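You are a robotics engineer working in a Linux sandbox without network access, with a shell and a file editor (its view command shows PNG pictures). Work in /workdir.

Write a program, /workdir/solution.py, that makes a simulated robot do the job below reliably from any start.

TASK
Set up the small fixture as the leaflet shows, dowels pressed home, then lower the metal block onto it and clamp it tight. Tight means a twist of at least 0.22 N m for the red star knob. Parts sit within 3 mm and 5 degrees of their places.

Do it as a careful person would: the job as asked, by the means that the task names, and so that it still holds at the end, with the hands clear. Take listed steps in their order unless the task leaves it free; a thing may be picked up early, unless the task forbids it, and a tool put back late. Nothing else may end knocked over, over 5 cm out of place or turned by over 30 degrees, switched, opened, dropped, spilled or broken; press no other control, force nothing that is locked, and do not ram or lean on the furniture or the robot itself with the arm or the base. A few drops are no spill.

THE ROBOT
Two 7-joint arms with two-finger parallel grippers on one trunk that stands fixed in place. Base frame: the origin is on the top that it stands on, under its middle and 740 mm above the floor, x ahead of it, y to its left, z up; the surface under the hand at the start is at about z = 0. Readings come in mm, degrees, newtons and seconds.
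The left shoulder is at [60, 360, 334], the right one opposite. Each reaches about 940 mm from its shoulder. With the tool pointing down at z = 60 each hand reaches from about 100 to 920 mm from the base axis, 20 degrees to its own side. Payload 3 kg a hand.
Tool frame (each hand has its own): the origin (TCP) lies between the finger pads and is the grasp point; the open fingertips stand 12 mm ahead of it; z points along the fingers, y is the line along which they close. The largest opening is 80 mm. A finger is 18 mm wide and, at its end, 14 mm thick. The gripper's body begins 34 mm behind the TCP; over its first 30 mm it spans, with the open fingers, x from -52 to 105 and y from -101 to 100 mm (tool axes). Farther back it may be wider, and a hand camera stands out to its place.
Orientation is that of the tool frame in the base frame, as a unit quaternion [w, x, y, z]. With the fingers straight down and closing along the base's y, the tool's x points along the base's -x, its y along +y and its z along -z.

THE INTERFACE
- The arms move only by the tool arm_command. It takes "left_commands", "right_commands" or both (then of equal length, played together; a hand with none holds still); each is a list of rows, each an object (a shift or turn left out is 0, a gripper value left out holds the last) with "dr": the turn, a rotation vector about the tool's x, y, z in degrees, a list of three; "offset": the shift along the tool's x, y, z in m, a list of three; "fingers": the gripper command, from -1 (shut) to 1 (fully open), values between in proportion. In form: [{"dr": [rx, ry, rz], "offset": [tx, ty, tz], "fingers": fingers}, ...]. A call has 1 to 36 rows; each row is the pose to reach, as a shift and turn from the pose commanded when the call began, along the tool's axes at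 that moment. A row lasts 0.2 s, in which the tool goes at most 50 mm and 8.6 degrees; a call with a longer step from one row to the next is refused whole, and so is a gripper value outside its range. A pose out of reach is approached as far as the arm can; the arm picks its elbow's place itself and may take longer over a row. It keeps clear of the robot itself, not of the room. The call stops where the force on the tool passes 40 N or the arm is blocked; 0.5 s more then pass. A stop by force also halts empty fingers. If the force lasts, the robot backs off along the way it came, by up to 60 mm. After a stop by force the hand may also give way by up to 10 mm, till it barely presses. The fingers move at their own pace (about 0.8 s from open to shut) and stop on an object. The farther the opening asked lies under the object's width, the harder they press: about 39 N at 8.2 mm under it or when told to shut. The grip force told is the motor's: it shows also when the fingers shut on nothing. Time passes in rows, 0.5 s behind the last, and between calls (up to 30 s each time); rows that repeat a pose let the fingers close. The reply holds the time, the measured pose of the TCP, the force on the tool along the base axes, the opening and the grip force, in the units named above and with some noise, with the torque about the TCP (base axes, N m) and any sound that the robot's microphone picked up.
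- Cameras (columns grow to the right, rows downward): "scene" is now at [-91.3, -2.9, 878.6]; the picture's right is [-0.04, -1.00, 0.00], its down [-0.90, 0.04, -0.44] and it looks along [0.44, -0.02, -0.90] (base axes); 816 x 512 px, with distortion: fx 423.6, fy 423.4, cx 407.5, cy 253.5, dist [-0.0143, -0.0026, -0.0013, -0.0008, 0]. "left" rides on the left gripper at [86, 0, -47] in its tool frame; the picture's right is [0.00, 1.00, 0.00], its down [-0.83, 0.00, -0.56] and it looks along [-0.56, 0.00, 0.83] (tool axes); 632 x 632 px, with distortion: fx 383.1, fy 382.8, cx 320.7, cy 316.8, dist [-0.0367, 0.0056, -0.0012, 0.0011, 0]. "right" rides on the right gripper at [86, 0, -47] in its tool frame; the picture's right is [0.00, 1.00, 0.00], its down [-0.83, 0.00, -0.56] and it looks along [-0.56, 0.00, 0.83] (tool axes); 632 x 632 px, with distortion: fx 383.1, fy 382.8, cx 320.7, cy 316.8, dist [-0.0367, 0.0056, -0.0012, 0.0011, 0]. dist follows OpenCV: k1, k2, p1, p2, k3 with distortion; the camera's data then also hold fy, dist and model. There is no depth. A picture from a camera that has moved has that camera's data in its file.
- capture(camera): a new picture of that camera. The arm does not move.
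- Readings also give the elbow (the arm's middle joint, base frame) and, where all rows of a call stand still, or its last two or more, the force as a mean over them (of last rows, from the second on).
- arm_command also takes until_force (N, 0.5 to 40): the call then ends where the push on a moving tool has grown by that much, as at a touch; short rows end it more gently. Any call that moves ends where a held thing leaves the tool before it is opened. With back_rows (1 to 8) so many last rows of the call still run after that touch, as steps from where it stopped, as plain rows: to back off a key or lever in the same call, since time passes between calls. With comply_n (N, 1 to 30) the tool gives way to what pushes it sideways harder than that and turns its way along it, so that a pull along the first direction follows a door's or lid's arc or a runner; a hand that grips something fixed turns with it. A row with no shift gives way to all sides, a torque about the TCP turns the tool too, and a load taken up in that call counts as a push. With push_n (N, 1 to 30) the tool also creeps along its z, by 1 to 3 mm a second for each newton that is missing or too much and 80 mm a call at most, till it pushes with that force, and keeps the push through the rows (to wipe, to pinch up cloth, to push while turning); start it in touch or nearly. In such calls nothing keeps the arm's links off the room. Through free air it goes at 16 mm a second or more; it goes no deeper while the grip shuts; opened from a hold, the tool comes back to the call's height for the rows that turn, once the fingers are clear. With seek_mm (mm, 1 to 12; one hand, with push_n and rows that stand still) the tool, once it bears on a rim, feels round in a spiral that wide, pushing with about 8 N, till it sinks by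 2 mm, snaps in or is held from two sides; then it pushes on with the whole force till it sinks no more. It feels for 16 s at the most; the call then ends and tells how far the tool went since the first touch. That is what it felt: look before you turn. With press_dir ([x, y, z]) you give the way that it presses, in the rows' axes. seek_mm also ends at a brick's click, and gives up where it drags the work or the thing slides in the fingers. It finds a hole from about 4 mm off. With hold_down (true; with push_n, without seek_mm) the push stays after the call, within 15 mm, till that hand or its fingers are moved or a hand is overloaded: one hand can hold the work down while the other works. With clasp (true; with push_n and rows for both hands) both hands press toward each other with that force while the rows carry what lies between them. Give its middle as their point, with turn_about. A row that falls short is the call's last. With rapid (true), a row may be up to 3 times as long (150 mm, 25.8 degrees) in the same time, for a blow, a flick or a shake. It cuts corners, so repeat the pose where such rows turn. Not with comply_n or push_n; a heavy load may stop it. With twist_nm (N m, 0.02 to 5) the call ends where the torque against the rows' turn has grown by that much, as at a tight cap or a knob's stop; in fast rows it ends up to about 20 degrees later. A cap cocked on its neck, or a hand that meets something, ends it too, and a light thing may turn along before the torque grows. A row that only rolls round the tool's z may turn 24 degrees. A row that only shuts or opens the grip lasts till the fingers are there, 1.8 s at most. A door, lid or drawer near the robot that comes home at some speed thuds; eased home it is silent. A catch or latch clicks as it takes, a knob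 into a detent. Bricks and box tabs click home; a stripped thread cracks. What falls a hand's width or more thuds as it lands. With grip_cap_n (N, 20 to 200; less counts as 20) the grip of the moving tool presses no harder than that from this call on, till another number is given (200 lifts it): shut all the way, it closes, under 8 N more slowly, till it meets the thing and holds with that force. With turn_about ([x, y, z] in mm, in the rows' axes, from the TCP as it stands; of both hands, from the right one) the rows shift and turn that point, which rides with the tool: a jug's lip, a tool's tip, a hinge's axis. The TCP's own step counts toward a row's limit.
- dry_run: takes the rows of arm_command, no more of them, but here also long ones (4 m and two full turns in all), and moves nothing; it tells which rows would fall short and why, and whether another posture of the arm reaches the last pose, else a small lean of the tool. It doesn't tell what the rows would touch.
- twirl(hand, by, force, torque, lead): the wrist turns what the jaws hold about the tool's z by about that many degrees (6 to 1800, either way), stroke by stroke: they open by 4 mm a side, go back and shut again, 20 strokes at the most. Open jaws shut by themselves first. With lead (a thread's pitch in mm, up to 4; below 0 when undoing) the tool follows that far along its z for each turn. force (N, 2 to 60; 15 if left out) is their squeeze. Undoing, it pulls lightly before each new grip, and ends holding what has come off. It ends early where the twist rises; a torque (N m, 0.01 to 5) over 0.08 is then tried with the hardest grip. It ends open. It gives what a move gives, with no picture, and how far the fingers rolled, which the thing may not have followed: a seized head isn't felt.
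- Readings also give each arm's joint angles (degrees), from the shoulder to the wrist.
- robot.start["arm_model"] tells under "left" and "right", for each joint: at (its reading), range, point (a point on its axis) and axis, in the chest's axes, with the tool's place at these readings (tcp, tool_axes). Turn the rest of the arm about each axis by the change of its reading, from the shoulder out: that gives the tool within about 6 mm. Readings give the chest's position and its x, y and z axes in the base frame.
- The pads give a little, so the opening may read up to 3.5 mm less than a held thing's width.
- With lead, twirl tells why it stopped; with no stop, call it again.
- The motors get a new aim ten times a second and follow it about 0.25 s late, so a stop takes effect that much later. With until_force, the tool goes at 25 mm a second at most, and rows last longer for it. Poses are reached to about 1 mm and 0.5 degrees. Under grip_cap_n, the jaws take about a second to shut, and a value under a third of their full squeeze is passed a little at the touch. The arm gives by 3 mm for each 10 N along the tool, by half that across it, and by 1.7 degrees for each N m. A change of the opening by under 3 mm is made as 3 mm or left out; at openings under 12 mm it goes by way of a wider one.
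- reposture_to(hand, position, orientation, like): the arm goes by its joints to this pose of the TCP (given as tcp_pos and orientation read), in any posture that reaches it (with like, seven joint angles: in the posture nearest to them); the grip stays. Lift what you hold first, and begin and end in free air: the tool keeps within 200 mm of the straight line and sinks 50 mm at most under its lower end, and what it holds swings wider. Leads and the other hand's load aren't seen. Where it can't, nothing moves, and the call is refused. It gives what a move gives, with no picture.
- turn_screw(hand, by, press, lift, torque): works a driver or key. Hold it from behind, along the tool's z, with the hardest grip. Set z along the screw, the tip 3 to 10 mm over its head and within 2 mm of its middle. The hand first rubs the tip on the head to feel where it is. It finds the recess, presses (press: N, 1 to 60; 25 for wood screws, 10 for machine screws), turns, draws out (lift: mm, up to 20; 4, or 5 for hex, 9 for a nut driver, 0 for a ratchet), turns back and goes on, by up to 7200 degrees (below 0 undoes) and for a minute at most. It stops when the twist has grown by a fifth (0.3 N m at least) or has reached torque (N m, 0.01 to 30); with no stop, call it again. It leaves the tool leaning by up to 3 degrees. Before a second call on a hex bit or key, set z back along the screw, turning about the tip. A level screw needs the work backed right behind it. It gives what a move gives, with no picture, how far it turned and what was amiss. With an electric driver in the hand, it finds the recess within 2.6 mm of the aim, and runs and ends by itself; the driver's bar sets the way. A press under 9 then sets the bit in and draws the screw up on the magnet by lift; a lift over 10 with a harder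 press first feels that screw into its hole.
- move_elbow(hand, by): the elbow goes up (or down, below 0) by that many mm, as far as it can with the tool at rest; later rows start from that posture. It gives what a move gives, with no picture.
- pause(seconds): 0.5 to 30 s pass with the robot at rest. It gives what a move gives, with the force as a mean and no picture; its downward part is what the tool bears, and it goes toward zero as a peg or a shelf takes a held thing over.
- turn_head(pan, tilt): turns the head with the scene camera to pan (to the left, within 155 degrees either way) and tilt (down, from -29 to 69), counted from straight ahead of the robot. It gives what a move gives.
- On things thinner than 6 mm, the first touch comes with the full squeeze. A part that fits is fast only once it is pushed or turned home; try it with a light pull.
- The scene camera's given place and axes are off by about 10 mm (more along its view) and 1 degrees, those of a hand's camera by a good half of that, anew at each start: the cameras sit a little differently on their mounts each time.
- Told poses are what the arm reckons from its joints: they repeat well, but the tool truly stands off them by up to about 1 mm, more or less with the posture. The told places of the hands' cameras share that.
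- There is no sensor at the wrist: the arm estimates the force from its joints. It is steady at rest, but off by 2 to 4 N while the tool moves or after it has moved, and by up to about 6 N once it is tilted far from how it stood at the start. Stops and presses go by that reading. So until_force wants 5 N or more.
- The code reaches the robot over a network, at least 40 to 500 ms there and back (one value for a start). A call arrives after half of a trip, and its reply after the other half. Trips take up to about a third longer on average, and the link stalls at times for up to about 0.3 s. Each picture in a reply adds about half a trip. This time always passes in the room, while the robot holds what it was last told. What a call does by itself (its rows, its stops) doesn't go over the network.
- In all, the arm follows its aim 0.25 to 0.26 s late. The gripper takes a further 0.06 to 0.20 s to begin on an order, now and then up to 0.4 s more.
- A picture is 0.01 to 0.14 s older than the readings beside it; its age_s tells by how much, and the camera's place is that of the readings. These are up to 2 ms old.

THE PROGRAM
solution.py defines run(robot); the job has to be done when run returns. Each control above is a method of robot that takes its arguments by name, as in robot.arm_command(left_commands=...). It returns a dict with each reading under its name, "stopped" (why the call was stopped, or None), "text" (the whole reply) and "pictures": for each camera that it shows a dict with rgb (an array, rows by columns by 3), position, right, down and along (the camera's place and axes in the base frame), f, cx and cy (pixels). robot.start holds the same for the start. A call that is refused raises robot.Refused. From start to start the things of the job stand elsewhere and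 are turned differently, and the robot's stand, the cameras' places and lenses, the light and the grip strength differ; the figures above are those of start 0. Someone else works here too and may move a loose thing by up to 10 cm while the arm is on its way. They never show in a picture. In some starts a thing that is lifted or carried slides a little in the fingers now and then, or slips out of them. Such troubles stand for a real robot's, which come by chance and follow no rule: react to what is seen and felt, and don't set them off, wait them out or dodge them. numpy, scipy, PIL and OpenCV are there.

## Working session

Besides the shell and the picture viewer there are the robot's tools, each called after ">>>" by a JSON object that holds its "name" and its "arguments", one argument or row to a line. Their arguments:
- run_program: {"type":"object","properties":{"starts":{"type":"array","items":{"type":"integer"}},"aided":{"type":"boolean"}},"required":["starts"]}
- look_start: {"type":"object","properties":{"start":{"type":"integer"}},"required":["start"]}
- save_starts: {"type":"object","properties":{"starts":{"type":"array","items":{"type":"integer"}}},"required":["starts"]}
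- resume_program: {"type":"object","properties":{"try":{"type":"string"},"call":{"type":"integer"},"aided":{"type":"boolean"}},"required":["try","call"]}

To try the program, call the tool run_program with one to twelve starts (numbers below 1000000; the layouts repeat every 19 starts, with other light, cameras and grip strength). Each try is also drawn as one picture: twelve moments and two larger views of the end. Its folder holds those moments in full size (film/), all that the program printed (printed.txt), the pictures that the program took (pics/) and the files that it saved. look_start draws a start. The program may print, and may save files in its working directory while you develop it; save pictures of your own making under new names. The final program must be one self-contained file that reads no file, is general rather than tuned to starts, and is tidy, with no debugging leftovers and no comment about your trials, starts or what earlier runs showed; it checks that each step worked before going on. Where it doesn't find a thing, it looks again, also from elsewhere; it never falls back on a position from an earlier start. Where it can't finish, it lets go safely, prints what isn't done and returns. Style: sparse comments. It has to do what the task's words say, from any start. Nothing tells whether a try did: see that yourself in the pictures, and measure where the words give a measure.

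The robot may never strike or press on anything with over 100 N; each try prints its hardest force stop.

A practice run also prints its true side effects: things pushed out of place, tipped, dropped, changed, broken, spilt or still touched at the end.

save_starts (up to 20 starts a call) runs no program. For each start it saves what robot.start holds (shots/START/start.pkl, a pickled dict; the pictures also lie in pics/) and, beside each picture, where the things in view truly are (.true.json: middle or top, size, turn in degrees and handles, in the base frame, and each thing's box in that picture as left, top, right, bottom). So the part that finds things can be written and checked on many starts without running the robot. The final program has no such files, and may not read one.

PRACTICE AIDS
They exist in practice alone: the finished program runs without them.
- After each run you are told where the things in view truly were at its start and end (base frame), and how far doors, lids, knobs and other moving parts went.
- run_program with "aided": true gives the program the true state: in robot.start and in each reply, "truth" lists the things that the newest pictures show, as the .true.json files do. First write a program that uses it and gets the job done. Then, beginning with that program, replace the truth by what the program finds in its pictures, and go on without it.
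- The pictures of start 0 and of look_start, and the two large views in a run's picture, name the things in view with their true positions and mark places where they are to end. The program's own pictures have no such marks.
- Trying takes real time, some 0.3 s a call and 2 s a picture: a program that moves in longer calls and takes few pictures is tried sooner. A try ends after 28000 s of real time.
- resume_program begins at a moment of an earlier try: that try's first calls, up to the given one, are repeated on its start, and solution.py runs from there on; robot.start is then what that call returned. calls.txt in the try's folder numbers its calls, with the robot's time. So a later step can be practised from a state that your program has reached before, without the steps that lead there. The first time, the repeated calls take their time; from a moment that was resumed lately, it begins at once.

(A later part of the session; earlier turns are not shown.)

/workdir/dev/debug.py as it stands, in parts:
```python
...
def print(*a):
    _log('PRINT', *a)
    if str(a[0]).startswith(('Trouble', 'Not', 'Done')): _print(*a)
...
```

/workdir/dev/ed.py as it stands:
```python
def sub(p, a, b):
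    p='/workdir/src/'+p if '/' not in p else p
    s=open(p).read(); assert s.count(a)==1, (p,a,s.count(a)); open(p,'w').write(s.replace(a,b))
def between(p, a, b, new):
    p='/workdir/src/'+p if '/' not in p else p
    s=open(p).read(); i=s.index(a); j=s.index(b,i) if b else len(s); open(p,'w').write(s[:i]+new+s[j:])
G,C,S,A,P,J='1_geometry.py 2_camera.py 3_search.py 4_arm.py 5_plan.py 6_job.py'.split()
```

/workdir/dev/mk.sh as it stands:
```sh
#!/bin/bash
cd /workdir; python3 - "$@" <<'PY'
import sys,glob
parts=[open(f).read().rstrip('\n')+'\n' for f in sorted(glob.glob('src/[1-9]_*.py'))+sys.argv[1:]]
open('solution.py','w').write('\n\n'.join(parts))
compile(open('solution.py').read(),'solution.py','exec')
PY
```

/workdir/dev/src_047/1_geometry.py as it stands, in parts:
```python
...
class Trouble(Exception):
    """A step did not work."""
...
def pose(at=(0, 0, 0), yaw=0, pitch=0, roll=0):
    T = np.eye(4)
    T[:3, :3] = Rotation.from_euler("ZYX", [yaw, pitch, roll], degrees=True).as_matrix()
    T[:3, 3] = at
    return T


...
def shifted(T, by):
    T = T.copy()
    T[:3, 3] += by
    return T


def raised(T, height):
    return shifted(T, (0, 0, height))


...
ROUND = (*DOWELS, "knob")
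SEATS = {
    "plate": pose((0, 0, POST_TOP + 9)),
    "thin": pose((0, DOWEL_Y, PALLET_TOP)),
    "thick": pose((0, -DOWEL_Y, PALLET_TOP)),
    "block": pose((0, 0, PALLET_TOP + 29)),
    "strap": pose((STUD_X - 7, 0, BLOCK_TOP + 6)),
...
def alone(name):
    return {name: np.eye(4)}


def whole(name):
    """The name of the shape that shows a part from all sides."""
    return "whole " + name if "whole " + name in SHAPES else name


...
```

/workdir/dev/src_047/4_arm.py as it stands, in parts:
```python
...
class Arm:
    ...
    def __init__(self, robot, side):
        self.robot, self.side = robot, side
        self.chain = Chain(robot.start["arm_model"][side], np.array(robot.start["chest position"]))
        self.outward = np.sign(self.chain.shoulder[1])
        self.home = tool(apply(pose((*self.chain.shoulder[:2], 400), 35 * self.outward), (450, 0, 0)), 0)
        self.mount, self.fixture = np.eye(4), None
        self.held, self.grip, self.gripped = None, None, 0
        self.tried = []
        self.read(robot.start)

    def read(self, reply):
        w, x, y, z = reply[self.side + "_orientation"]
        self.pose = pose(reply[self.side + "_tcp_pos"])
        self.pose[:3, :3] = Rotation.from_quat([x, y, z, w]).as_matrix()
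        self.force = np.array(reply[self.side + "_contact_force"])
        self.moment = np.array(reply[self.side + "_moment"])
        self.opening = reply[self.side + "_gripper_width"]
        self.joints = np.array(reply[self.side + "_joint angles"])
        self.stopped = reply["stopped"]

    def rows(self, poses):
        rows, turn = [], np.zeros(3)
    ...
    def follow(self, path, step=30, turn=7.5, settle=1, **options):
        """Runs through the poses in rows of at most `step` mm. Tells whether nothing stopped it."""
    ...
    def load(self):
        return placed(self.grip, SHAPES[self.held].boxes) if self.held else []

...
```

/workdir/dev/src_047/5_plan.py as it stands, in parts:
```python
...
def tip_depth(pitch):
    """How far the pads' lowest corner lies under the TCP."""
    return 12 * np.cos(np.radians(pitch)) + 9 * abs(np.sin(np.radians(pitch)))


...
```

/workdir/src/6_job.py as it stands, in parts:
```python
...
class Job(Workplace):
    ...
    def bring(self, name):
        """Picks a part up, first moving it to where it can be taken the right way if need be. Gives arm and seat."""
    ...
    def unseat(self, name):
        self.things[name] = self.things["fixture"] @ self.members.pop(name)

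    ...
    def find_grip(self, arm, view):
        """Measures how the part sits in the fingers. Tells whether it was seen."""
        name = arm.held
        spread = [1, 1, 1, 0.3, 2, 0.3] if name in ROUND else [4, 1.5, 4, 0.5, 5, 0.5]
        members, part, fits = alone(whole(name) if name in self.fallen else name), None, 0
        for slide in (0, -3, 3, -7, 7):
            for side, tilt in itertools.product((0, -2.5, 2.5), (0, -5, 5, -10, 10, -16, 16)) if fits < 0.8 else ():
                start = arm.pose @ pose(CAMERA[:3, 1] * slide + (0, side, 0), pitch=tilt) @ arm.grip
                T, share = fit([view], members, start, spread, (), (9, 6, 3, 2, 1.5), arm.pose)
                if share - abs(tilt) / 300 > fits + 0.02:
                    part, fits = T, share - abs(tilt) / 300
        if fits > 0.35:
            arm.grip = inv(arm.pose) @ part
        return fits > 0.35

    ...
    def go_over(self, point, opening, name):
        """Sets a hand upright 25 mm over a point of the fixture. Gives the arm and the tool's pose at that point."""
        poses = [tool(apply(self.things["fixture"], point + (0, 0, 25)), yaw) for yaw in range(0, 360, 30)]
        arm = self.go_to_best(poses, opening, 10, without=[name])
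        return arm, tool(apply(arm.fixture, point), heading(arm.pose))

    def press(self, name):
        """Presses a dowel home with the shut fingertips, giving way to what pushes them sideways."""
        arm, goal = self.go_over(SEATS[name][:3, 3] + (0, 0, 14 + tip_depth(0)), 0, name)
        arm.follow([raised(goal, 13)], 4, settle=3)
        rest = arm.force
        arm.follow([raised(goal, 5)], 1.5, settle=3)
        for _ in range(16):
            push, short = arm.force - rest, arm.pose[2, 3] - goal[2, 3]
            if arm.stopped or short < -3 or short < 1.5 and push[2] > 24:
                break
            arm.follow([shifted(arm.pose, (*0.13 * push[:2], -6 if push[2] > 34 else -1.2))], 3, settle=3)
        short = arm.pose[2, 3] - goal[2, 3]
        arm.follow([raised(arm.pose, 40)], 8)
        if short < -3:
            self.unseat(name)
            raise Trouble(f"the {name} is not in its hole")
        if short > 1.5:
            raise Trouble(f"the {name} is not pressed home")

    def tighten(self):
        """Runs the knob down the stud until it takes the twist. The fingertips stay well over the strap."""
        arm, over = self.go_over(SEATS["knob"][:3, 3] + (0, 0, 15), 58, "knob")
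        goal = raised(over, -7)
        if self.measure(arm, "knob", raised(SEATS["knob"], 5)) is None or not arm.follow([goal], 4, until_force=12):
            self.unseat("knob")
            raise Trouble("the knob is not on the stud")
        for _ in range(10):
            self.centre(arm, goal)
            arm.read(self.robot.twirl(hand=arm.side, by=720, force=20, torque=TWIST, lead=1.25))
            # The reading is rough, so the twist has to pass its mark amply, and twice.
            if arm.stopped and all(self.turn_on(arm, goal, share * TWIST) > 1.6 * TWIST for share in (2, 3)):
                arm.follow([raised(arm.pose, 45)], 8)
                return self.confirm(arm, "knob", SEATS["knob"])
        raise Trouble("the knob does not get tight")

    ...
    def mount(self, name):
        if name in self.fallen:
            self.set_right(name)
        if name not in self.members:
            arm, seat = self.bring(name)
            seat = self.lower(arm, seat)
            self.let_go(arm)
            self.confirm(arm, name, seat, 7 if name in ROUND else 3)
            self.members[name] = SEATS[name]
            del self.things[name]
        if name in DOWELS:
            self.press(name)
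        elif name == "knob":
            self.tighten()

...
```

```bash
cd /workdir/dev && cat > t76.py <<'E'
import pickle,glob,re,collections
for run in sorted(glob.glob('/workdir/runs/04[0578]_start*')):
    z={}
    for f in sorted(glob.glob(run+'/*.pkl')):
        d=pickle.load(open(f,'rb'))
        if 'thick' in d['members'] and d['truth'] and 'block' not in d['members'] and ('inspect' in f or 'survey' in f or 'watch' in f):
            for t in d['truth']:
                if t['name'] in ('thin dowel','thick dowel'): z[t['name']]=(t['centre'][2],t['foot_top_z'])
            if len(z)==2: break
    if any(v[0]!=68 for v in z.values()) or '77' in run: print(run,z)
E
python3 t76.py; cd ..; grep -n "press thin" -A22 runs/040_start77/log.txt | cut -c1-150 | head -60
```

```text
/workdir/runs/040_start77 {'thin dowel': (70.0, [56.0, 84.0]), 'thick dowel': (69.0, [55.0, 83.0])}
/workdir/runs/045_start88 {'thin dowel': (69.0, [55.0, 83.0]), 'thick dowel': (68.0, [54.0, 82.0])}
/workdir/runs/047_start101 {'thin dowel': (69.0, [55.0, 83.0]), 'thick dowel': (68.0, [54.0, 82.0])}
/workdir/runs/047_start102 {'thin dowel': (68.0, [54.0, 82.0]), 'thick dowel': (69.0, [55.0, 83.0])}
/workdir/runs/048_start119 {'thin dowel': (69.0, [55.0, 83.0]), 'thick dowel': (68.0, [54.0, 82.0])}
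/workdir/runs/048_start120 {'thin dowel': (74.0, [66.0, 82.0]), 'thick dowel': (68.0, [54.0, 82.0])}
141:  > press thin
142-   #116 t222 move_e r [327.7  -7.1 134. ] f [-1.2  0.5 -1. ] o 19.9 q [  44   34   16  106  -19   98 -185] {'by': 400} right hand out of reach, ap
143-   #118 t228 arm_co r [ 490.  -349.9  296.1] f [1.  3.4 0.3] o 19.9 q [   4  -12  -11  137   21   67 -128]  
144-   #119 t234 arm_co r [ 429.8 -618.1  399.6] f [-0.3  1.3 -0.1] o 19.9 q [-25 -19  -9 129  -3  71 -33]  
145-   #121 t236 arm_co l [428.2 618.6 398.6] f [2.5 0.9 0.5] o 0.0 q [-40 -19   5 129   2  70 -36]  
146-   #123 t242 arm_co l [456.9 196.6 241.1] f [2.4 2.7 1.4] o 0.0 q [   4  -13   19  147    6   46 -127]  
147-   #124 t248 arm_co l [325.9 -16.8 119.8] f [2.7 1.4 1.9] o 0.0 q [  25   10   29  145  -10   27 -178]  
148-   #125 t250 arm_co l [324.5 -17.2 107.8] f [ 2.6 -0.8  0.9] o 0.0 q [  25   12   28  145  -13   25 -176]  
149-   #126 t252 arm_co l [324.9 -16.4 101.2] f [1.4 2.  7.7] o 0.0 q [  26   13   27  145  -15   24 -175]  
150-   #127 t253 arm_co l [324.5 -16.  101. ] f [1.8 1.5 8.9] o 0.0 q [  26   13   27  145  -15   24 -175]  
151-   #128 t255 arm_co l [324.8 -16.5 100. ] f [ 1.1  1.5 11.6] o 0.0 q [  26   13   26  145  -15   23 -175]  
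152-   #129 t256 arm_co l [324.7 -16.4  99.9] f [ 0.8  1.5 14.3] o 0.0 q [  26   13   26  145  -15   23 -174]  
153-   #130 t258 arm_co l [324.8 -16.4  99.8] f [ 0.2  1.1 15.7] o 0.0 q [  26   13   26  145  -15   23 -174]  
154-   #131 t259 arm_co l [324.5 -16.2  99.7] f [ 0.9  1.  18.9] o 0.0 q [  26   13   26  145  -15   23 -174]  
155-   #132 t260 arm_co l [324.6 -16.1  99. ] f [ 0.   0.1 20. ] o 0.0 q [  26   13   26  145  -15   23 -174]  
156-   #133 t262 arm_co l [324.6 -16.4  98.9] f [-0.2  2.3 24. ] o 0.0 q [  26   13   26  145  -15   23 -174]  
157-   #134 t263 arm_co l [324.4 -16.   96.6] f [-1.1  0.  19.3] o 0.0 q [  26   14   26  145  -16   22 -174]  
158-   #135 t265 arm_co l [324.4 -15.8  95.6] f [ 1.4  0.8 20.5] o 0.0 q [  26   14   26  145  -16   22 -174]  
159-   #136 t266 arm_co l [324.3 -15.8  95.6] f [ 1.   1.6 23.1] o 0.0 q [  26   14   26  145  -16   22 -174]  
160-   #137 t268 arm_co l [324.3 -15.8  95.6] f [-0.4  0.2 25.5] o 0.0 q [  26   14   26  145  -16   22 -174]  
161-   #138 t270 arm_co l [322.4 -13.7 125.6] f [ 0.6  0.1 -0.3] o 0.0 q [  24    8   30  146   -9   27 -178]  
162- > mount thick
163-  > bring thick
```

```bash
cd /workdir; for r in 045_start88 047_start101 048_start119; do grep "press thin" -A24 runs/$r/log.txt | sed -E 's/ q \[[^]]*\]//; s/ +/ /g' | awk '/mount/{exit} {print}' | cut -c1-150 | tail -14; done;  grep "press thick" -A24 runs/047_start102/log.txt | sed -E 's/ q \[[^]]*\]//; s/ +/ /g' | awk '/mount/{exit} {print}' | cut -c1-150 | tail -14; grep -h "heard" runs/04[578]*/log.txt | sed -E 's/.*heard/heard/' | cut -c1-60 | sort | uniq -c | sort -rn | head
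```

```text
 #175 t370 arm_co l [275.4 -67. 101.8] f [-1.2 1. 7.7] o 0.0 
 #176 t371 arm_co l [275.5 -67.2 101.8] f [-1.3 0.7 10.2] o 0.0 
 #177 t372 arm_co l [275.7 -66.7 100.6] f [-1.2 1.4 11.3] o 0.0 
 #178 t374 arm_co l [275.7 -66.6 100.5] f [-1.1 1.4 13.3] o 0.0 
 #179 t375 arm_co l [275.7 -66.5 100.1] f [-1.2 1.8 14.5] o 0.0 
 #180 t377 arm_co l [275.7 -66.5 100. ] f [-1.3 2.6 18.9] o 0.0 
 #181 t378 arm_co l [275.7 -66.5 100. ] f [-1.4 3.2 21.4] o 0.0 
 #182 t380 arm_co l [275.2 -66.2 99.1] f [ 0.3 3.1 22.1] o 0.0 
 #183 t381 arm_co l [275.2 -65.9 99. ] f [ 0.1 1.5 22.9] o 0.0 
 #184 t382 arm_co l [275.5 -65.7 96. ] f [ 0.1 0.4 19. ] o 0.0 
 #185 t384 arm_co l [275.4 -65.7 95. ] f [-1.5 2.4 19.7] o 0.0 heard: snap
 #186 t385 arm_co l [275.5 -65.9 95. ] f [-1.5 3.6 23.4] o 0.0 
 #187 t386 arm_co l [275.4 -65.8 94.9] f [ 0.1 0.7 25.1] o 0.0 
 #188 t388 arm_co l [275.3 -63.9 124.4] f [-0.9 0.1 -1.4] o 0.0 
 #221 t441 repost l [428.4 618.7 399.8] f [ 0.4 0.2 -0.1] o 20.0 
 #223 t443 arm_co r [ 429. -618. 399.8] f [-0.7 1.3 0.2] o 0.0 
 #225 t451 arm_co r [315.6 -13.6 192.7] f [-0.8 1.2 -0.2] o 0.0 
 #226 t453 arm_co r [274.6 34.8 120.1] f [-1. 0.7 1.9] o 0.0 
 #227 t455 arm_co r [275.2 34.8 107.2] f [0.1 2.4 0.3] o 0.0 
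 #228 t458 arm_co r [275.7 35.2 101.2] f [-0.4 1.1 8. ] o 0.0 
 #229 t459 arm_co r [275.4 35.4 100.8] f [0.1 1.3 9.5] o 0.0 
 #230 t460 arm_co r [275.4 35.5 100.7] f [ 0. 0.5 12. ] o 0.0 
 #231 t462 arm_co r [275.6 35.4 100.1] f [-0.4 2.2 14.1] o 0.0 
 #232 t463 arm_co r [275.6 35.8 99.8] f [-0.6 -0.9 15.9] o 0.0 
 #233 t464 arm_co r [275.6 35.7 99.6] f [-1. -0.4 19. ] o 0.0 
 #234 t466 arm_co r [275.7 35.6 98.9] f [ 0.2 -0.5 20.1] o 0.0 
 #235 t467 arm_co r [275.6 35.4 98.9] f [ 0.2 1.6 20.9] o 0.0 
 #236 t468 arm_co r [275.5 35.3 96.1] f [ 1.1 2.2 18.6] o 0.0 
 #151 t292 arm_co l [325.8 -68.8 103.1] f [-1. 1.2 9.8] o 0.0 
 #152 t293 arm_co l [326. -68.6 101. ] f [-1.7 0.6 7.5] o 0.0 
 #153 t295 arm_co l [326. -68.7 101. ] f [-2.4 0.9 10.6] o 0.0 
 #154 t296 arm_co l [325.6 -68.3 100.3] f [-1.7 1.2 11.5] o 0.0 
 #155 t298 arm_co l [325.6 -68.3 100.2] f [-2.8 1.6 13.3] o 0.0 
 #156 t299 arm_co l [325.5 -68.2 99.8] f [-3.5 2.1 15.8] o 0.0 
 #157 t301 arm_co l [325.4 -68.4 99.9] f [-2.2 2.5 18.2] o 0.0 
 #158 t302 arm_co l [325.4 -68.5 98.8] f [-2.1 3.2 19.7] o 0.0 
 #159 t303 arm_co l [325.4 -68.4 98.7] f [-2.4 1.6 23.2] o 0.0 
 #160 t305 arm_co l [325.6 -68.2 96.4] f [-2.5 0.8 18.8] o 0.0 
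 #161 t306 arm_co l [325.3 -67.8 95.2] f [-0.2 0.1 20.1] o 0.0 heard: snap
 #162 t308 arm_co l [325.4 -67.9 95.2] f [-2.5 1.2 23.5] o 0.0 
 #163 t309 arm_co l [325.2 -68. 95.1] f [-0.8 1.7 25.9] o 0.0 
 #164 t311 arm_co l [323.4 -66.3 125.1] f [ 0.8 0.1 -0.7] o 0.0 
 #237 t471 arm_co l [325.8 -83.3 102.7] f [-2.7 1. 8.3] o 0.0 
 #238 t473 arm_co l [325.9 -83.3 100.8] f [-1.4 1.1 7.5] o 0.0 
 #239 t474 arm_co l [326.2 -83.6 100.6] f [-2.6 2.6 9. ] o 0.0 
 #240 t476 arm_co l [325.9 -83.4 100.4] f [-1.8 1.9 10.5] o 0.0 
 #241 t477 arm_co l [325.6 -83.5 99.7] f [-1.5 3.1 13.7] o 0.0 
 #242 t478 arm_co l [325.7 -83.5 99.6] f [-1.9 3.6 16. ] o 0.0 
 #243 t480 arm_co l [325.7 -83.6 99.2] f [-2.1 4. 17.9] o 0.0 
 #244 t481 arm_co l [325.7 -83.6 98.3] f [-2.4 4.3 19.9] o 0.0 
 #245 t482 arm_co l [325.7 -83.7 98.2] f [-2.7 5.1 21.8] o 0.0 
 #246 t484 arm_co l [325.7 -83.4 96.2] f [-2.7 2.8 19.5] o 0.0 
 #247 t485 arm_co l [325.8 -83.3 95.5] f [-2.8 2.5 20.5] o 0.0 
 #248 t486 arm_co l [325.8 -83.3 95.5] f [-3.3 3.7 23.3] o 0.0 
 #249 t488 arm_co l [325.7 -83.3 95.4] f [-1.6 4. 25.4] o 0.0 heard: snap
 #250 t490 arm_co l [323.8 -81.2 124.5] f [-1.6 1.5 -1. ] o 0.0 
     71 heard: snap
      1 heard: thud | stopped in row 8 (left hand): the held thing l
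      1 heard: thud | stopped in row 24 (left hand): the held thing 
      1 heard: thud | stopped in row 15 (right hand): the held thing
      1 heard: thud | stopped in row 14 (left hand): the held thing 
      1 heard: thud | stopped in row 12 (right hand): the held thing
```

```bash
cd /workdir && cp -r src dev/src_048 && PYTHONPATH=dev python3 - <<'E'
from ed import *
between(J,'    def press(self, name):','    def tighten(self):','''    def press(self, name, fresh):
        """Presses a dowel with the shut fingertips till it snaps home. One that is not fresh may be home already."""
        arm, goal = self.go_over(SEATS[name][:3, 3] + (0, 0, 14 + tip_depth(0)), 0, name)
        arm.follow([raised(goal, 13)], 4, settle=3)
        rest, short, arm.snapped = arm.force, 13, False
        arm.follow([raised(goal, 5)], 1.5, settle=3)
        for _ in range(24):
            push, short = arm.force - rest, min(short, arm.pose[2, 3] - goal[2, 3])
            if arm.stopped or short < -1.5 or arm.snapped and push[2] > 30:
                break
            arm.follow([shifted(arm.pose, (*0.13 * push[:2], -5 if push[2] > 34 else -1.4))], 2.5, settle=3)
        arm.follow([raised(arm.pose, 40)], 8)
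        if not arm.snapped and (fresh or abs(short) > 1.5):
            self.unseat(name)
            raise Trouble(f"the {name} is not pressed home")

''')
sub(J,'''        if name not in self.members:
            arm, seat = self.bring(name)''','''        fresh = name not in self.members
        if fresh:
            arm, seat = self.bring(name)''')
sub(J,'self.press(name)','self.press(name, fresh)')
sub(J,'''        members, part, fits = alone(whole(name) if name in self.fallen else name), None, 0
''','''        members, part, fits = alone(whole(name) if name in self.fallen else name), None, 0
        # The edges of a round part tell little about its tilt.
        doubt = 1 / 40 if name in ROUND else 1 / 300
''')
sub(J,'''                if share - abs(tilt) / 300 > fits + 0.02:
                    part, fits = T, share - abs(tilt) / 300''','''                if share - doubt * abs(tilt) > fits + 0.02:
                    part, fits = T, share - doubt * abs(tilt)''')
sub(A,'''        self.tried = []
''','''        self.tried, self.snapped = [], False
''')
sub(A,'''        self.stopped = reply["stopped"]
''','''        self.stopped = reply["stopped"]
        self.snapped |= "snap" in reply["text"]
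''')
E
awk 'length>120' src/*.py; python3 - <<'E'
import pickle
s=pickle.load(open('/workdir/runs/048_start120/state_thin_124.st','rb'))['start']; print(s.keys()); print(s['text'][:300])
E
dev/mk.sh dev/debug.py
```

```text
dict_keys(['stopped', 'text', 'clock', 'left_tcp_pos', 'left_orientation', 'left_contact_force', 'left_moment', 'left_gripper_width', 'left_gripper_force', 'left_joint angles', 'left_elbow', 'right_tcp_pos', 'right_orientation', 'right_contact_force', 'right_moment', 'right_gripper_width', 'right_gripper_force', 'right_joint angles', 'right_elbow', 'chest position', 'chest axes', 'head pan, tilt', 'truth', 'arm_model'])
clock: 0.0
left_tcp_pos: [614.2, -28.8, 377.0]
left_orientation: [0.0, 0.0, 1.0, 0.0]
left_contact_force: [0.0, 0.0, 0.0]
left_moment: [0.0, 0.0, 0.0]
left_gripper_width: 80.0
left_gripper_force: 0.1
left_joint angles: [31.0, 22.5, 5.0, 81.3, -2.0, 76.3, 36.2]
left_elbow: [225.0, 252.0, 595.1]
right
```

>>> {"name": "run_program", "arguments": {
  "starts": [77,120,121,122,123,124,125,126,127,128,129,130],
  "aided": true
}}

```text
start 77: the program ran to its end; ended at 1114 s after 483 calls; force stops 0; side effects: none; picture: runs/049_start77/film.png
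truly, at the start (base frame, mm): pallet plate middle [191.0, 181.0, 9.0], turned 170.0 degrees; metal block middle [256.0, -305.0, 29.0], turned 151.0 degrees; clamp strap middle [393.0, -452.0, 6.0], turned 107.0 degrees; thin dowel middle [354.0, 129.0, 6.0], turned 161.0 degrees; thick dowel middle [384.0, 77.0, 8.0], turned -137.0 degrees; red star knob middle [602.0, -300.0, 12.0], turned 88.0 degrees; leaflet middle [587.0, -14.0, 133.0], turned -93.0 degrees; dowel holder middle [415.0, 170.0, 8.0], turned -90.0 degrees
truly, at the end (base frame, mm): pallet plate middle [325.0, -50.0, 59.0], turned -90.0 degrees; metal block middle [325.0, -50.0, 97.0], turned -90.0 degrees; clamp strap middle [380.0, -50.0, 132.0], turned -90.0 degrees; red star knob middle [387.0, -50.0, 150.0], turned 116.0 degrees
Trouble: the right arm was stopped on its way: stopped in row 13 (right hand): the held thing left the tool; the commanded pose is now the measured one
Trouble: the left arm was stopped on its way: stopped in row 4 (left hand): the held thing left the tool; the commanded pose is now the measured one
Done: the block is clamped.

start 120: the program ran to its end; ended at 1486 s after 546 calls; force stops 0; side effects: none; picture: runs/049_start120/film.png
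truly, at the start (base frame, mm): pallet plate middle [76.0, 140.0, 9.0], turned -46.0 degrees; metal block middle [205.0, -197.0, 29.0], turned -11.0 degrees; clamp strap middle [343.0, -392.0, 6.0], turned -141.0 degrees; thin dowel middle [298.0, 193.0, 6.0], turned -25.0 degrees; thick dowel middle [210.0, -104.0, 8.0], turned 30.0 degrees; red star knob middle [375.0, -202.0, 12.0], turned -110.0 degrees; leaflet middle [549.0, -33.0, 133.0], turned -97.0 degrees
truly, at the end (base frame, mm): pallet plate middle [275.0, 0.0, 59.0], turned -90.0 degrees; metal block middle [275.0, 0.0, 97.0], turned -90.0 degrees; clamp strap middle [330.0, 0.0, 132.0], turned -90.0 degrees; red star knob middle [337.0, 0.0, 150.0], turned -129.0 degrees
Trouble: the plate is no longer where it was
Done: the block is clamped.

start 121: the program ran to its end; ended at 1035 s after 466 calls; force stops 0; side effects: none; picture: runs/049_start121/film.png
truly, at the start (base frame, mm): pallet plate middle [224.0, 247.0, 9.0], turned 134.0 degrees; metal block middle [198.0, -63.0, 29.0], turned 104.0 degrees; clamp strap middle [409.0, -387.0, 6.0], turned -65.0 degrees; thin dowel middle [488.0, 181.0, 6.0], turned 111.0 degrees; thick dowel middle [312.0, 120.0, 8.0], turned 20.0 degrees; red star knob middle [299.0, -225.0, 12.0], turned 30.0 degrees; leaflet middle [584.0, -116.0, 133.0], turned -95.0 degrees; dowel holder middle [415.0, 170.0, 8.0], turned -90.0 degrees
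truly, at the end (base frame, mm): pallet plate middle [325.0, -50.0, 59.0], turned -90.0 degrees; metal block middle [325.0, -49.0, 97.0], turned -90.0 degrees; clamp strap middle [380.0, -50.0, 132.0], turned -90.0 degrees; red star knob middle [387.0, -50.0, 150.0], turned 51.0 degrees
Trouble: the block is no longer where it was
Trouble: the knob was not lifted
Done: the block is clamped.

start 122: the program ran to its end; ended at 848 s after 367 calls; force stops 0; side effects: none; picture: runs/049_start122/film.png
truly, at the start (base frame, mm): pallet plate middle [254.0, 324.0, 9.0], turned -164.0 degrees; metal block middle [237.0, -273.0, 29.0], turned 59.0 degrees; clamp strap middle [390.0, -306.0, 6.0], turned -46.0 degrees; thin dowel middle [389.0, 305.0, 6.0], turned -118.0 degrees; thick dowel middle [349.0, 117.0, 8.0], turned 151.0 degrees; red star knob middle [496.0, -272.0, 12.0], turned 96.0 degrees; leaflet middle [631.0, -35.0, 133.0], turned -90.0 degrees; dowel holder middle [415.0, 170.0, 8.0], turned -90.0 degrees
truly, at the end (base frame, mm): pallet plate middle [325.0, -50.0, 59.0], turned -90.0 degrees; metal block middle [325.0, -50.0, 97.0], turned -90.0 degrees; clamp strap middle [380.0, -51.0, 132.0], turned -89.0 degrees; red star knob middle [387.0, -50.0, 150.0], turned 20.0 degrees
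Done: the block is clamped.

start 123: the program ran to its end; ended at 1494 s after 687 calls; force stops 0; side effects: none; picture: runs/049_start123/film.png
truly, at the start (base frame, mm): pallet plate middle [124.0, 135.0, 9.0], turned -158.0 degrees; metal block middle [124.0, -136.0, 29.0], turned 171.0 degrees; clamp strap middle [445.0, -322.0, 6.0], turned -162.0 degrees; thin dowel middle [442.0, 173.0, 6.0], turned 157.0 degrees; thick dowel middle [287.0, 338.0, 8.0], turned 83.0 degrees; red star knob middle [264.0, -212.0, 12.0], turned 113.0 degrees; dowel holder middle [415.0, 270.0, 8.0], turned -90.0 degrees; leaflet middle [604.0, 91.0, 133.0], turned -86.0 degrees
truly, at the end (base frame, mm): pallet plate middle [325.0, 50.0, 59.0], turned -90.0 degrees; metal block middle [325.0, 50.0, 97.0], turned -90.0 degrees; clamp strap middle [381.0, 50.0, 132.0], turned -90.0 degrees; red star knob middle [387.0, 50.0, 150.0], turned 160.0 degrees
Trouble: the thin was not lifted
Trouble: the left arm was stopped on its way: stopped in row 13 (left hand): the held thing left the tool; the commanded pose is now the measured one
Trouble: the left arm was stopped on its way: stopped in row 7 (left hand): the held thing left the tool; the commanded pose is now the measured one
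Trouble: the knob was not lifted
Trouble: the left arm was stopped on its way: stopped in row 6 (left hand): the held thing left the tool; the commanded pose is now the measured one
Done: the block is clamped.

start 124: the program ran to its end; ended at 897 s after 349 calls; force stops 0; side effects: none; picture: runs/049_start124/film.png
truly, at the start (base frame, mm): pallet plate middle [180.0, 201.0, 9.0], turned 161.0 degrees; metal block middle [83.0, -196.0, 29.0], turned -130.0 degrees; clamp strap middle [344.0, -240.0, 6.0], turned -97.0 degrees; thin dowel middle [312.0, 399.0, 6.0], turned -95.0 degrees; thick dowel middle [295.0, 190.0, 8.0], turned 59.0 degrees; red star knob middle [444.0, -191.0, 12.0], turned -41.0 degrees; leaflet middle [515.0, 89.0, 133.0], turned -90.0 degrees; dowel holder middle [365.0, 220.0, 8.0], turned -90.0 degrees
truly, at the end (base frame, mm): pallet plate middle [275.0, 0.0, 59.0], turned -90.0 degrees; metal block middle [275.0, 0.0, 97.0], turned -90.0 degrees; clamp strap middle [330.0, 0.0, 132.0], turned -90.0 degrees; red star knob middle [337.0, 0.0, 150.0], turned -122.0 degrees
Done: the block is clamped.

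start 125: the program ran to its end; ended at 1503 s after 652 calls; force stops 0; side effects: none; picture: runs/049_start125/film.png
truly, at the start (base frame, mm): pallet plate middle [155.0, 179.0, 9.0], turned -104.0 degrees; metal block middle [219.0, -314.0, 29.0], turned -59.0 degrees; clamp strap middle [353.0, -403.0, 6.0], turned 81.0 degrees; thin dowel middle [478.0, -48.0, 6.0], turned 128.0 degrees; thick dowel middle [476.0, 54.0, 8.0], turned 0.0 degrees; red star knob middle [560.0, -438.0, 12.0], turned -4.0 degrees; leaflet middle [612.0, -81.0, 133.0], turned -92.0 degrees; dowel holder middle [415.0, 120.0, 8.0], turned -90.0 degrees
truly, at the end (base frame, mm): pallet plate middle [325.0, -100.0, 59.0], turned -90.0 degrees; metal block middle [325.0, -100.0, 97.0], turned -90.0 degrees; clamp strap middle [380.0, -100.0, 132.0], turned -90.0 degrees; red star knob middle [387.0, -100.0, 150.0], turned 125.0 degrees
Trouble: the thick is no longer where it was
Trouble: the block is no longer where it was
Trouble: the block is no longer where it was
Trouble: the left arm was stopped on its way: stopped in row 7 (left hand): the held thing left the tool; the commanded pose is now the measured one
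Done: the block is clamped.

start 126: the program ran to its end; ended at 1590 s after 770 calls; force stops 0; side effects: none; picture: runs/049_start126/film.png
truly, at the start (base frame, mm): pallet plate middle [128.0, 173.0, 9.0], turned 113.0 degrees; metal block middle [397.0, -334.0, 29.0], turned -43.0 degrees; clamp strap middle [232.0, -291.0, 6.0], turned -124.0 degrees; thin dowel middle [169.0, -112.0, 6.0], turned 163.0 degrees; thick dowel middle [304.0, 74.0, 8.0], turned -41.0 degrees; red star knob middle [250.0, -482.0, 12.0], turned 168.0 degrees; leaflet middle [567.0, -115.0, 133.0], turned -90.0 degrees
truly, at the end (base frame, mm): pallet plate middle [275.0, -100.0, 59.0], turned -90.0 degrees; metal block middle [275.0, -101.0, 97.0], turned -90.0 degrees; clamp strap middle [330.0, -100.0, 132.0], turned -90.0 degrees; red star knob middle [337.0, -100.0, 150.0], turned -130.0 degrees
Trouble: the plate is no longer where it was
Done: the block is clamped.

start 127: the program ran to its end; ended at 1272 s after 565 calls; force stops 2, the hardest at 40 N; side effects: none; picture: runs/049_start127/film.png
truly, at the start (base frame, mm): pallet plate middle [160.0, 114.0, 9.0], turned 64.0 degrees; metal block middle [452.0, -390.0, 29.0], turned -89.0 degrees; clamp strap middle [289.0, -302.0, 6.0], turned 9.0 degrees; thin dowel middle [359.0, 199.0, 6.0], turned 75.0 degrees; thick dowel middle [374.0, -55.0, 8.0], turned 22.0 degrees; leaflet middle [524.0, -100.0, 133.0], turned -90.0 degrees; dowel holder middle [315.0, 120.0, 8.0], turned -90.0 degrees
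truly, at the end (base frame, mm): pallet plate middle [225.0, -100.0, 59.0], turned -90.0 degrees; metal block middle [225.0, -100.0, 97.0], turned -90.0 degrees; clamp strap middle [280.0, -100.0, 132.0], turned -90.0 degrees; red star knob middle [287.0, -100.0, 150.0], turned -152.0 degrees
Trouble: the left arm was stopped on its way: None
Done: the block is clamped.

start 128: the program ran to its end; ended at 2031 s after 729 calls; force stops 0; side effects: none; picture: runs/049_start128/film.png
truly, at the start (base frame, mm): pallet plate middle [173.0, 216.0, 9.0], turned 151.0 degrees; metal block middle [382.0, -243.0, 29.0], turned 126.0 degrees; clamp strap middle [198.0, -56.0, 6.0], turned 142.0 degrees; thin dowel middle [437.0, 64.0, 6.0], turned 162.0 degrees; thick dowel middle [238.0, 67.0, 8.0], turned -176.0 degrees; red star knob middle [189.0, -286.0, 12.0], turned 168.0 degrees; leaflet middle [581.0, -57.0, 133.0], turned -92.0 degrees
truly, at the end (base frame, mm): pallet plate middle [325.0, -50.0, 59.0], turned -90.0 degrees; metal block middle [325.0, -49.0, 97.0], turned -90.0 degrees; clamp strap middle [379.0, -50.0, 132.0], turned -90.0 degrees; red star knob middle [387.0, -50.0, 150.0], turned 13.0 degrees
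Trouble: the plate is no longer where it was
Trouble: the thin was not lifted
Trouble: the left arm was stopped on its way: stopped in row 6 (left hand): the held thing left the tool; the commanded pose is now the measured one
Done: the block is clamped.

start 129: the program ran to its end; ended at 967 s after 395 calls; force stops 0; side effects: none; picture: runs/049_start129/film.png
truly, at the start (base frame, mm): pallet plate middle [294.0, 336.0, 9.0], turned -85.0 degrees; metal block middle [180.0, -50.0, 29.0], turned 62.0 degrees; clamp strap middle [263.0, -259.0, 6.0], turned 111.0 degrees; thin dowel middle [396.0, 384.0, 6.0], turned 58.0 degrees; thick dowel middle [226.0, 80.0, 8.0], turned -90.0 degrees; red star knob middle [433.0, -175.0, 12.0], turned -29.0 degrees; leaflet middle [597.0, 53.0, 133.0], turned -90.0 degrees; dowel holder middle [415.0, 270.0, 8.0], turned -90.0 degrees
truly, at the end (base frame, mm): pallet plate middle [325.0, 50.0, 59.0], turned -90.0 degrees; metal block middle [325.0, 50.0, 97.0], turned -90.0 degrees; clamp strap middle [380.0, 50.0, 132.0], turned -90.0 degrees; red star knob middle [387.0, 50.0, 150.0], turned -59.0 degrees
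Done: the block is clamped.

start 130: the program ran to its end; ended at 1088 s after 457 calls; force stops 0; side effects: none; picture: runs/049_start130/film.png
truly, at the start (base frame, mm): pallet plate middle [240.0, 300.0, 9.0], turned 124.0 degrees; metal block middle [237.0, -141.0, 29.0], turned 10.0 degrees; clamp strap middle [392.0, -323.0, 6.0], turned 27.0 degrees; thin dowel middle [324.0, 181.0, 6.0], turned 21.0 degrees; thick dowel middle [469.0, 20.0, 8.0], turned -48.0 degrees; red star knob middle [362.0, -119.0, 12.0], turned 143.0 degrees; dowel holder middle [415.0, 270.0, 8.0], turned -90.0 degrees; leaflet middle [630.0, 44.0, 133.0], turned -90.0 degrees
truly, at the end (base frame, mm): pallet plate middle [325.0, 50.0, 59.0], turned -90.0 degrees; metal block middle [324.0, 50.0, 97.0], turned -90.0 degrees; clamp strap middle [380.0, 50.0, 132.0], turned -90.0 degrees; red star knob middle [387.0, 50.0, 150.0], turned 157.0 degrees
Done: the block is clamped.
```

```bash
cd /workdir/dev && sed -i 's/04\[0578\]/049/; s/if any(v\[0\]!=68.*: print/print/' t76.py && python3 t76.py; cd ..; grep -c "snap" runs/049*/log.txt; grep -h "PRINT turn_on" runs/049*/log.txt | awk '{printf "%.2f ", $3}'; echo; grep -n -i "force\b\|None$\|stopped" runs/049_start127/log.txt | grep -v TOUCH | sed -E 's/ +/ /g' | cut -c1-260
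```

```text
/workdir/runs/049_start120 {'thin dowel': (68.0, [54.0, 82.0]), 'thick dowel': (68.0, [54.0, 82.0])}
/workdir/runs/049_start121 {'thin dowel': (68.0, [54.0, 82.0]), 'thick dowel': (68.0, [54.0, 82.0])}
/workdir/runs/049_start122 {'thin dowel': (68.0, [54.0, 82.0]), 'thick dowel': (68.0, [54.0, 82.0])}
/workdir/runs/049_start123 {'thin dowel': (68.0, [54.0, 82.0]), 'thick dowel': (68.0, [54.0, 82.0])}
/workdir/runs/049_start124 {'thin dowel': (68.0, [54.0, 82.0]), 'thick dowel': (68.0, [54.0, 82.0])}
/workdir/runs/049_start125 {'thin dowel': (68.0, [54.0, 82.0]), 'thick dowel': (68.0, [54.0, 82.0])}
/workdir/runs/049_start126 {'thin dowel': (68.0, [54.0, 82.0]), 'thick dowel': (68.0, [54.0, 82.0])}
/workdir/runs/049_start127 {'thin dowel': (68.0, [54.0, 82.0]), 'thick dowel': (68.0, [54.0, 82.0])}
/workdir/runs/049_start128 {'thin dowel': (69.0, [55.0, 83.0]), 'thick dowel': (68.0, [54.0, 82.0])}
/workdir/runs/049_start129 {'thin dowel': (68.0, [54.0, 82.0]), 'thick dowel': (68.0, [54.0, 82.0])}
/workdir/runs/049_start130 {'thin dowel': (68.0, [54.0, 82.0]), 'thick dowel': (68.0, [54.0, 82.0])}
/workdir/runs/049_start77 {'thin dowel': (68.0, [54.0, 82.0]), 'thick dowel': (68.0, [54.0, 82.0])}
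runs/049_start120/log.txt:2
runs/049_start121/log.txt:2
runs/049_start122/log.txt:2
runs/049_start123/log.txt:2
runs/049_start124/log.txt:2
runs/049_start125/log.txt:2
runs/049_start126/log.txt:2
runs/049_start127/log.txt:2
runs/049_start128/log.txt:2
runs/049_start129/log.txt:2
runs/049_start130/log.txt:2
runs/049_start77/log.txt:2
0.47 0.73 0.46 0.51 0.45 0.69 0.51 0.51 0.45 0.69 0.45 0.66 0.28 0.45 0.32 0.46 0.31 0.55 0.55 0.49 0.75 0.61 0.86 0.65 0.77 0.34 0.45 0.61 0.46 0.56 
57: #71 t135 arm_co r [143.7 79.1 35.3] f [ 0.9 -1.1 -1.3] o 71.9 q [ 48 25 25 144 -37 17 -139] {'until_force': 10} 
58: #72 t137 arm_co r [144.1 79.5 18.8] f [-0.1 -1. -0.6] o 71.9 q [ 50 28 22 142 -40 15 -136] {'until_force': 10} 
59: #73 t138 arm_co r [143.7 79.2 13.8] f [-0.3 -2. -1.4] o 71.9 q [ 51 28 21 142 -41 15 -136] {'until_force': 10} 
76: #81 t154 arm_co r [224.8 -60.6 87.4] f [ 0.6 -1.2 -5. ] o 56.0 q [ 20 1 40 166 -2 14 -27] {'until_force': 12} 
77: #82 t155 arm_co r [225.8 -61.5 80.6] f [ 0.5 -0.2 -5.2] o 56.0 q [ 20 3 38 166 -10 13 -22] {'until_force': 12} 
78: #83 t157 arm_co r [225.6 -60.4 77.2] f [ 0.6 -2. -5.6] o 56.0 q [ 20 4 38 165 -11 12 -21] {'until_force': 12} 
79: #84 t160 arm_co r [225.3 -61.3 63.8] f [-0.2 -1.7 -2.2] o 56.0 q [ 25 8 30 164 -24 11 -12] {'until_force': 10} 
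116: #114 t228 arm_co r [367. 194.3 37.9] f [-1. -1.6 -1.6] o 27.8 q [ 35 46 24 103 7 40 -110] {'until_force': 10} 
117: #115 t230 arm_co r [366.8 194.1 21.1] f [ 0.4 0.4 -3.3] o 27.8 q [ 35 48 24 102 6 39 -110] {'until_force': 10} 
118: #116 t231 arm_co r [366.8 193.7 16.2] f [-0.3 -0.7 -3.4] o 27.8 q [ 35 48 24 102 6 38 -111] {'until_force': 10} 
134: #123 t244 arm_co r [224.9 -56.8 101.9] f [-0.3 -2.6 -3.9] o 10.4 q [ 79 30 -8 122 -14 92 -12] {'until_force': 12} 
135: #124 t246 arm_co r [225.1 -56. 96.3] f [-1. -2.2 -2.6] o 10.4 q [ 81 32 -9 122 -14 92 -12] {'until_force': 12} 
136: #125 t247 arm_co r [224.7 -57.1 93.2] f [-1. -1.4 -3.3] o 10.4 q [ 81 32 -9 122 -14 91 -12] {'until_force': 12} 
195: #176 t376 arm_co l [375.1 -55.6 37.3] f [-0.8 -0.4 0.4] o 40.0 q [ 14 36 34 125 -20 35 59] {'until_force': 10} 
196: #177 t378 arm_co l [375.6 -54.6 19.9] f [-0.9 -0.5 0.1] o 40.0 q [ 16 38 32 124 -21 33 59] {'until_force': 10} 
197: #178 t379 arm_co l [375.9 -54.4 15.6] f [-1.7 -0.7 0. ] o 40.0 q [ 17 39 31 124 -22 33 60] {'until_force': 10} 
227: #204 t426 arm_co l [485.3 250.3 37.9] f [ 0.3 -1.3 0.6] o 31.6 q [-50 38 51 141 -24 27 -98] {'until_force': 10} 
228: #205 t428 arm_co l [486.5 250.4 21.1] f [ 0.4 -2. 1.9] o 31.6 q [-48 41 48 140 -25 24 -98] {'until_force': 10} 
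229: #206 t429 arm_co l [486.3 250.4 16.2] f [ 0.7 -1.6 2. ] o 31.6 q [-47 41 47 140 -26 24 -98] {'until_force': 10} 
241: PRINT Trouble: the left arm was stopped on its way: None
297: #263 t542 arm_co l [482.6 243.6 37.5] f [-1.6 0.2 0.9] o 32.2 q [ -9 22 20 143 -59 22 -52] {'until_force': 10} 
298: #264 t543 arm_co l [482.7 244.2 20.2] f [ 0.2 0.3 -0.1] o 32.2 q [ -7 26 17 142 -64 21 -49] {'until_force': 10} 
299: #265 t544 arm_co l [482.9 243.5 15. ] f [-0.8 0.9 -0.2] o 32.2 q [ -6 26 17 141 -65 21 -47] {'until_force': 10} 
307: #271 t554 arm_co l [479.5 240.5 14.9] f [-2.1 0. 5.9] o 14.8 q [ -4 26 17 140 -50 26 -30] {'until_force': 8} 
326: #288 t579 arm_co l [479.9 251.8 38.2] f [ 1.3 -2.2 1.2] o 32.2 q [-25 25 32 143 63 25 35] {'until_force': 10} 
327: #289 t581 arm_co l [479.9 252.2 21.8] f [ 0.5 -2.7 1.6] o 32.2 q [-25 29 32 142 63 23 32] {'until_force': 10} 
328: #290 t582 arm_co l [479.5 251.6 16.4] f [-0.1 -1.9 1.3] o 32.2 q [-25 30 32 142 64 22 32] {'until_force': 10} 
346: #299 t605 arm_co l [ 227.1 -140.1 105.2] f [-2. 0.8 -1.9] o 14.8 q [ 34 70 60 76 -40 118 -155] {'until_force': 12} 
347: #300 t607 arm_co l [ 227.1 -140.9 98.3] f [-1.1 2.1 -0.5] o 14.8 q [ 34 71 60 76 -40 117 -155] {'until_force': 12} 
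348: #301 t608 arm_co l [ 226.7 -140. 96.2] f [-1.5 1.4 -0.9] o 14.8 q [ 33 71 60 76 -40 117 -155] {'until_force': 12} 
378: #323 t642 arm_co l [ 225.6 -132.5 94.5] f [ 0.1 -0.4 1.2] o 3.2 q [ 26 27 42 132 -34 33 -24] heard: snap | stopped in row 3 (left hand): the force on the tool passed its limit at 40 N (the readings are from after the stop); the commanded pose is now the m
398: #345 t704 arm_co r [ 451.6 -391. 67.5] f [ 0.2 0.3 -0.6] o 71.9 q [-27 12 21 153 32 21 52] {'until_force': 10} 
399: #346 t706 arm_co r [ 451.1 -391.3 50.6] f [-0.8 0.8 -0.7] o 71.9 q [-27 15 20 153 31 18 52] {'until_force': 10} 
400: #347 t707 arm_co r [ 451. -390.2 46.7] f [-0.5 1.3 -0.5] o 71.9 q [-27 16 21 152 32 18 50] {'until_force': 10} 
430: #373 t759 arm_co r [ 401.5 -419.5 67.6] f [-0.7 -0.1 -0.7] o 71.9 q [-40 13 17 151 47 46 23] {'until_force': 10} 
431: #374 t760 arm_co r [ 401.8 -418.7 51.6] f [-0.8 -0.7 0.2] o 71.9 q [-40 17 17 150 47 44 21] {'until_force': 10} 
432: #375 t762 arm_co r [ 401.6 -419.5 46.2] f [-1.1 -0.5 -0.7] o 71.9 q [-40 18 17 150 48 43 21] {'until_force': 10} 
449: #383 t778 arm_co r [225.4 -81.3 139.2] f [ 0.4 -1.7 -7.4] o 56.0 q [ 7 10 59 144 -23 72 -6] {'until_force': 12} 
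450: #384 t779 arm_co r [224.5 -81.5 133.6] f [-0.1 -2.1 -8.4] o 56.0 q [ 6 12 60 144 -25 71 -4] {'until_force': 12} 
451: #385 t780 arm_co r [224.8 -80.9 131.2] f [ 0.1 -1.6 -8.5] o 56.0 q [ 6 12 60 144 -26 71 -3] {'until_force': 12} 
484: #408 t831 arm_co l [ 289.4 -303.3 35.8] f [-0.9 -0.2 0.9] o 40.0 q [ 41 59 38 85 -43 51 13] {'until_force': 10} 
485: #409 t833 arm_co l [ 290.1 -302.4 18.5] f [-0.4 -0.8 -0.4] o 40.0 q [ 41 61 37 85 -44 49 13] {'until_force': 10} 
486: #410 t834 arm_co l [ 289.7 -302.5 13.5] f [ 0.2 0.4 -0.7] o 40.0 q [ 42 62 37 84 -44 50 13] {'until_force': 10} 
502: #417 t846 arm_co l [ 280. -100.5 183.4] f [-0.1 0.4 -0.8] o 23.8 q [-14 35 80 132 -46 51 -84] {'until_force': 12} 
503: #418 t848 arm_co l [ 280.8 -100.1 177.8] f [ 0.6 0. -0.8] o 23.8 q [-13 35 78 132 -47 50 -83] {'until_force': 12} 
504: #419 t849 arm_co l [ 280.9 -100. 174.7] f [ 0.7 -0.9 -0.8] o 23.8 q [-13 35 78 132 -47 51 -84] {'until_force': 12} 
505: #420 t855 arm_co l [ 280.4 -100.3 139.7] f [-1.4 -0.1 4. ] o 23.8 q [ -7 37 71 132 -51 47 -81] {'until_force': 10} 
545: #449 t923 arm_co r [ 181.6 -391.2 40. ] f [-1.8 -0.9 -1.2] o 53.9 q [-41 13 18 168 0 49 5] {'until_force': 10} 
546: #450 t924 arm_co r [ 182.3 -390.5 22.9] f [-2.2 -1.5 -0.9] o 53.9 q [-40 18 16 167 -2 46 7] {'until_force': 10} 
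547: #451 t926 arm_co r [ 182.5 -390.5 17.4] f [-2.8 -1.5 -1.7] o 53.9 q [-40 19 15 167 -3 45 7] {'until_force': 10} 
575: #478 t972 arm_co r [ 478.7 -441.1 37.1] f [-0.6 -0.5 -1.3] o 53.4 q [-48 24 29 146 -42 17 -85] {'until_force': 10} 
576: #479 t974 arm_co r [ 479.6 -441.4 20.9] f [-0.2 -0.1 -1. ] o 53.4 q [-45 26 25 145 -46 15 -82] {'until_force': 10} 
577: #480 t975 arm_co r [ 479.3 -441.4 15.6] f [-0.2 -0.6 -0.2] o 53.4 q [-44 28 24 145 -47 14 -82] {'until_force': 10} 
593: #487 t989 arm_co r [ 287.2 -100.4 185.5] f [ 0.3 -0.4 -1.7] o 38.3 q [ -5 -35 61 162 45 47 -164] {'until_force': 12} 
594: #488 t990 arm_co r [288.8 -99.5 179.4] f [ 0.4 -0.9 -1.3] o 38.3 q [ -7 -34 63 162 45 46 -164] {'until_force': 12} 
595: #489 t992 arm_co r [ 288.1 -100.4 176.6] f [ 0. -0.7 -2.8] o 38.3 q [ -6 -34 63 162 46 45 -164] {'until_force': 12} 
596: #490 t994 arm_co r [ 288.1 -100. 161.7] f [ 0.3 0.5 -1.7] o 38.3 q [ -8 -30 66 162 46 41 -164] {'until_force': 10} stopped in row 12 (right hand): the force on the tool passed its limit at 40 N (the readings are from after the stop); the commanded pose is
625: #506 t1026 arm_co l [288.1 -99.7 157.7] f [-0.4 -1.2 0. ] o 57.7 q [ 16 15 47 134 -18 36 -14] {'until_force': 12} 
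628: #509 t1073 twirl l [287.3 -99.7 154.8] f [-0.4 -0.2 0. ] o 55.4 q [ -8 33 72 132 -46 47 -175] {'by': 720, 'force': 20, 'torque': 0.22, 'lead': 1.25} fingers rolled: 720.0 | strokes: 5
633: #514 t1128 twirl l [288.4 -99.9 155.3] f [-1. 0.4 -0.9] o 55.4 q [ -6 30 70 132 -43 45 -176] {'by': 720, 'force': 20, 'torque': 0.22, 'lead': 1.25} fingers rolled: 720.0 | strokes: 5
638: #519 t1182 twirl l [ 287.3 -100.2 155.2] f [-0.5 -0.2 0. ] o 56.5 q [ -6 30 69 132 -41 45 -178] {'by': 720, 'force': 20, 'torque': 0.22, 'lead': 1.25} fingers rolled: 720.0 | strokes: 5
643: #524 t1208 twirl l [287.5 -99.7 157.3] f [-1. 0. 0.] o 55.4 q [ 11 17 52 134 -22 38 -91] {'by': 720, 'force': 20, 'torque': 0.22, 'lead': 1.25} fingers rolled: 64.0 | strokes: 3 | stopped: the twist at the wrist rose to the torque asked for
```

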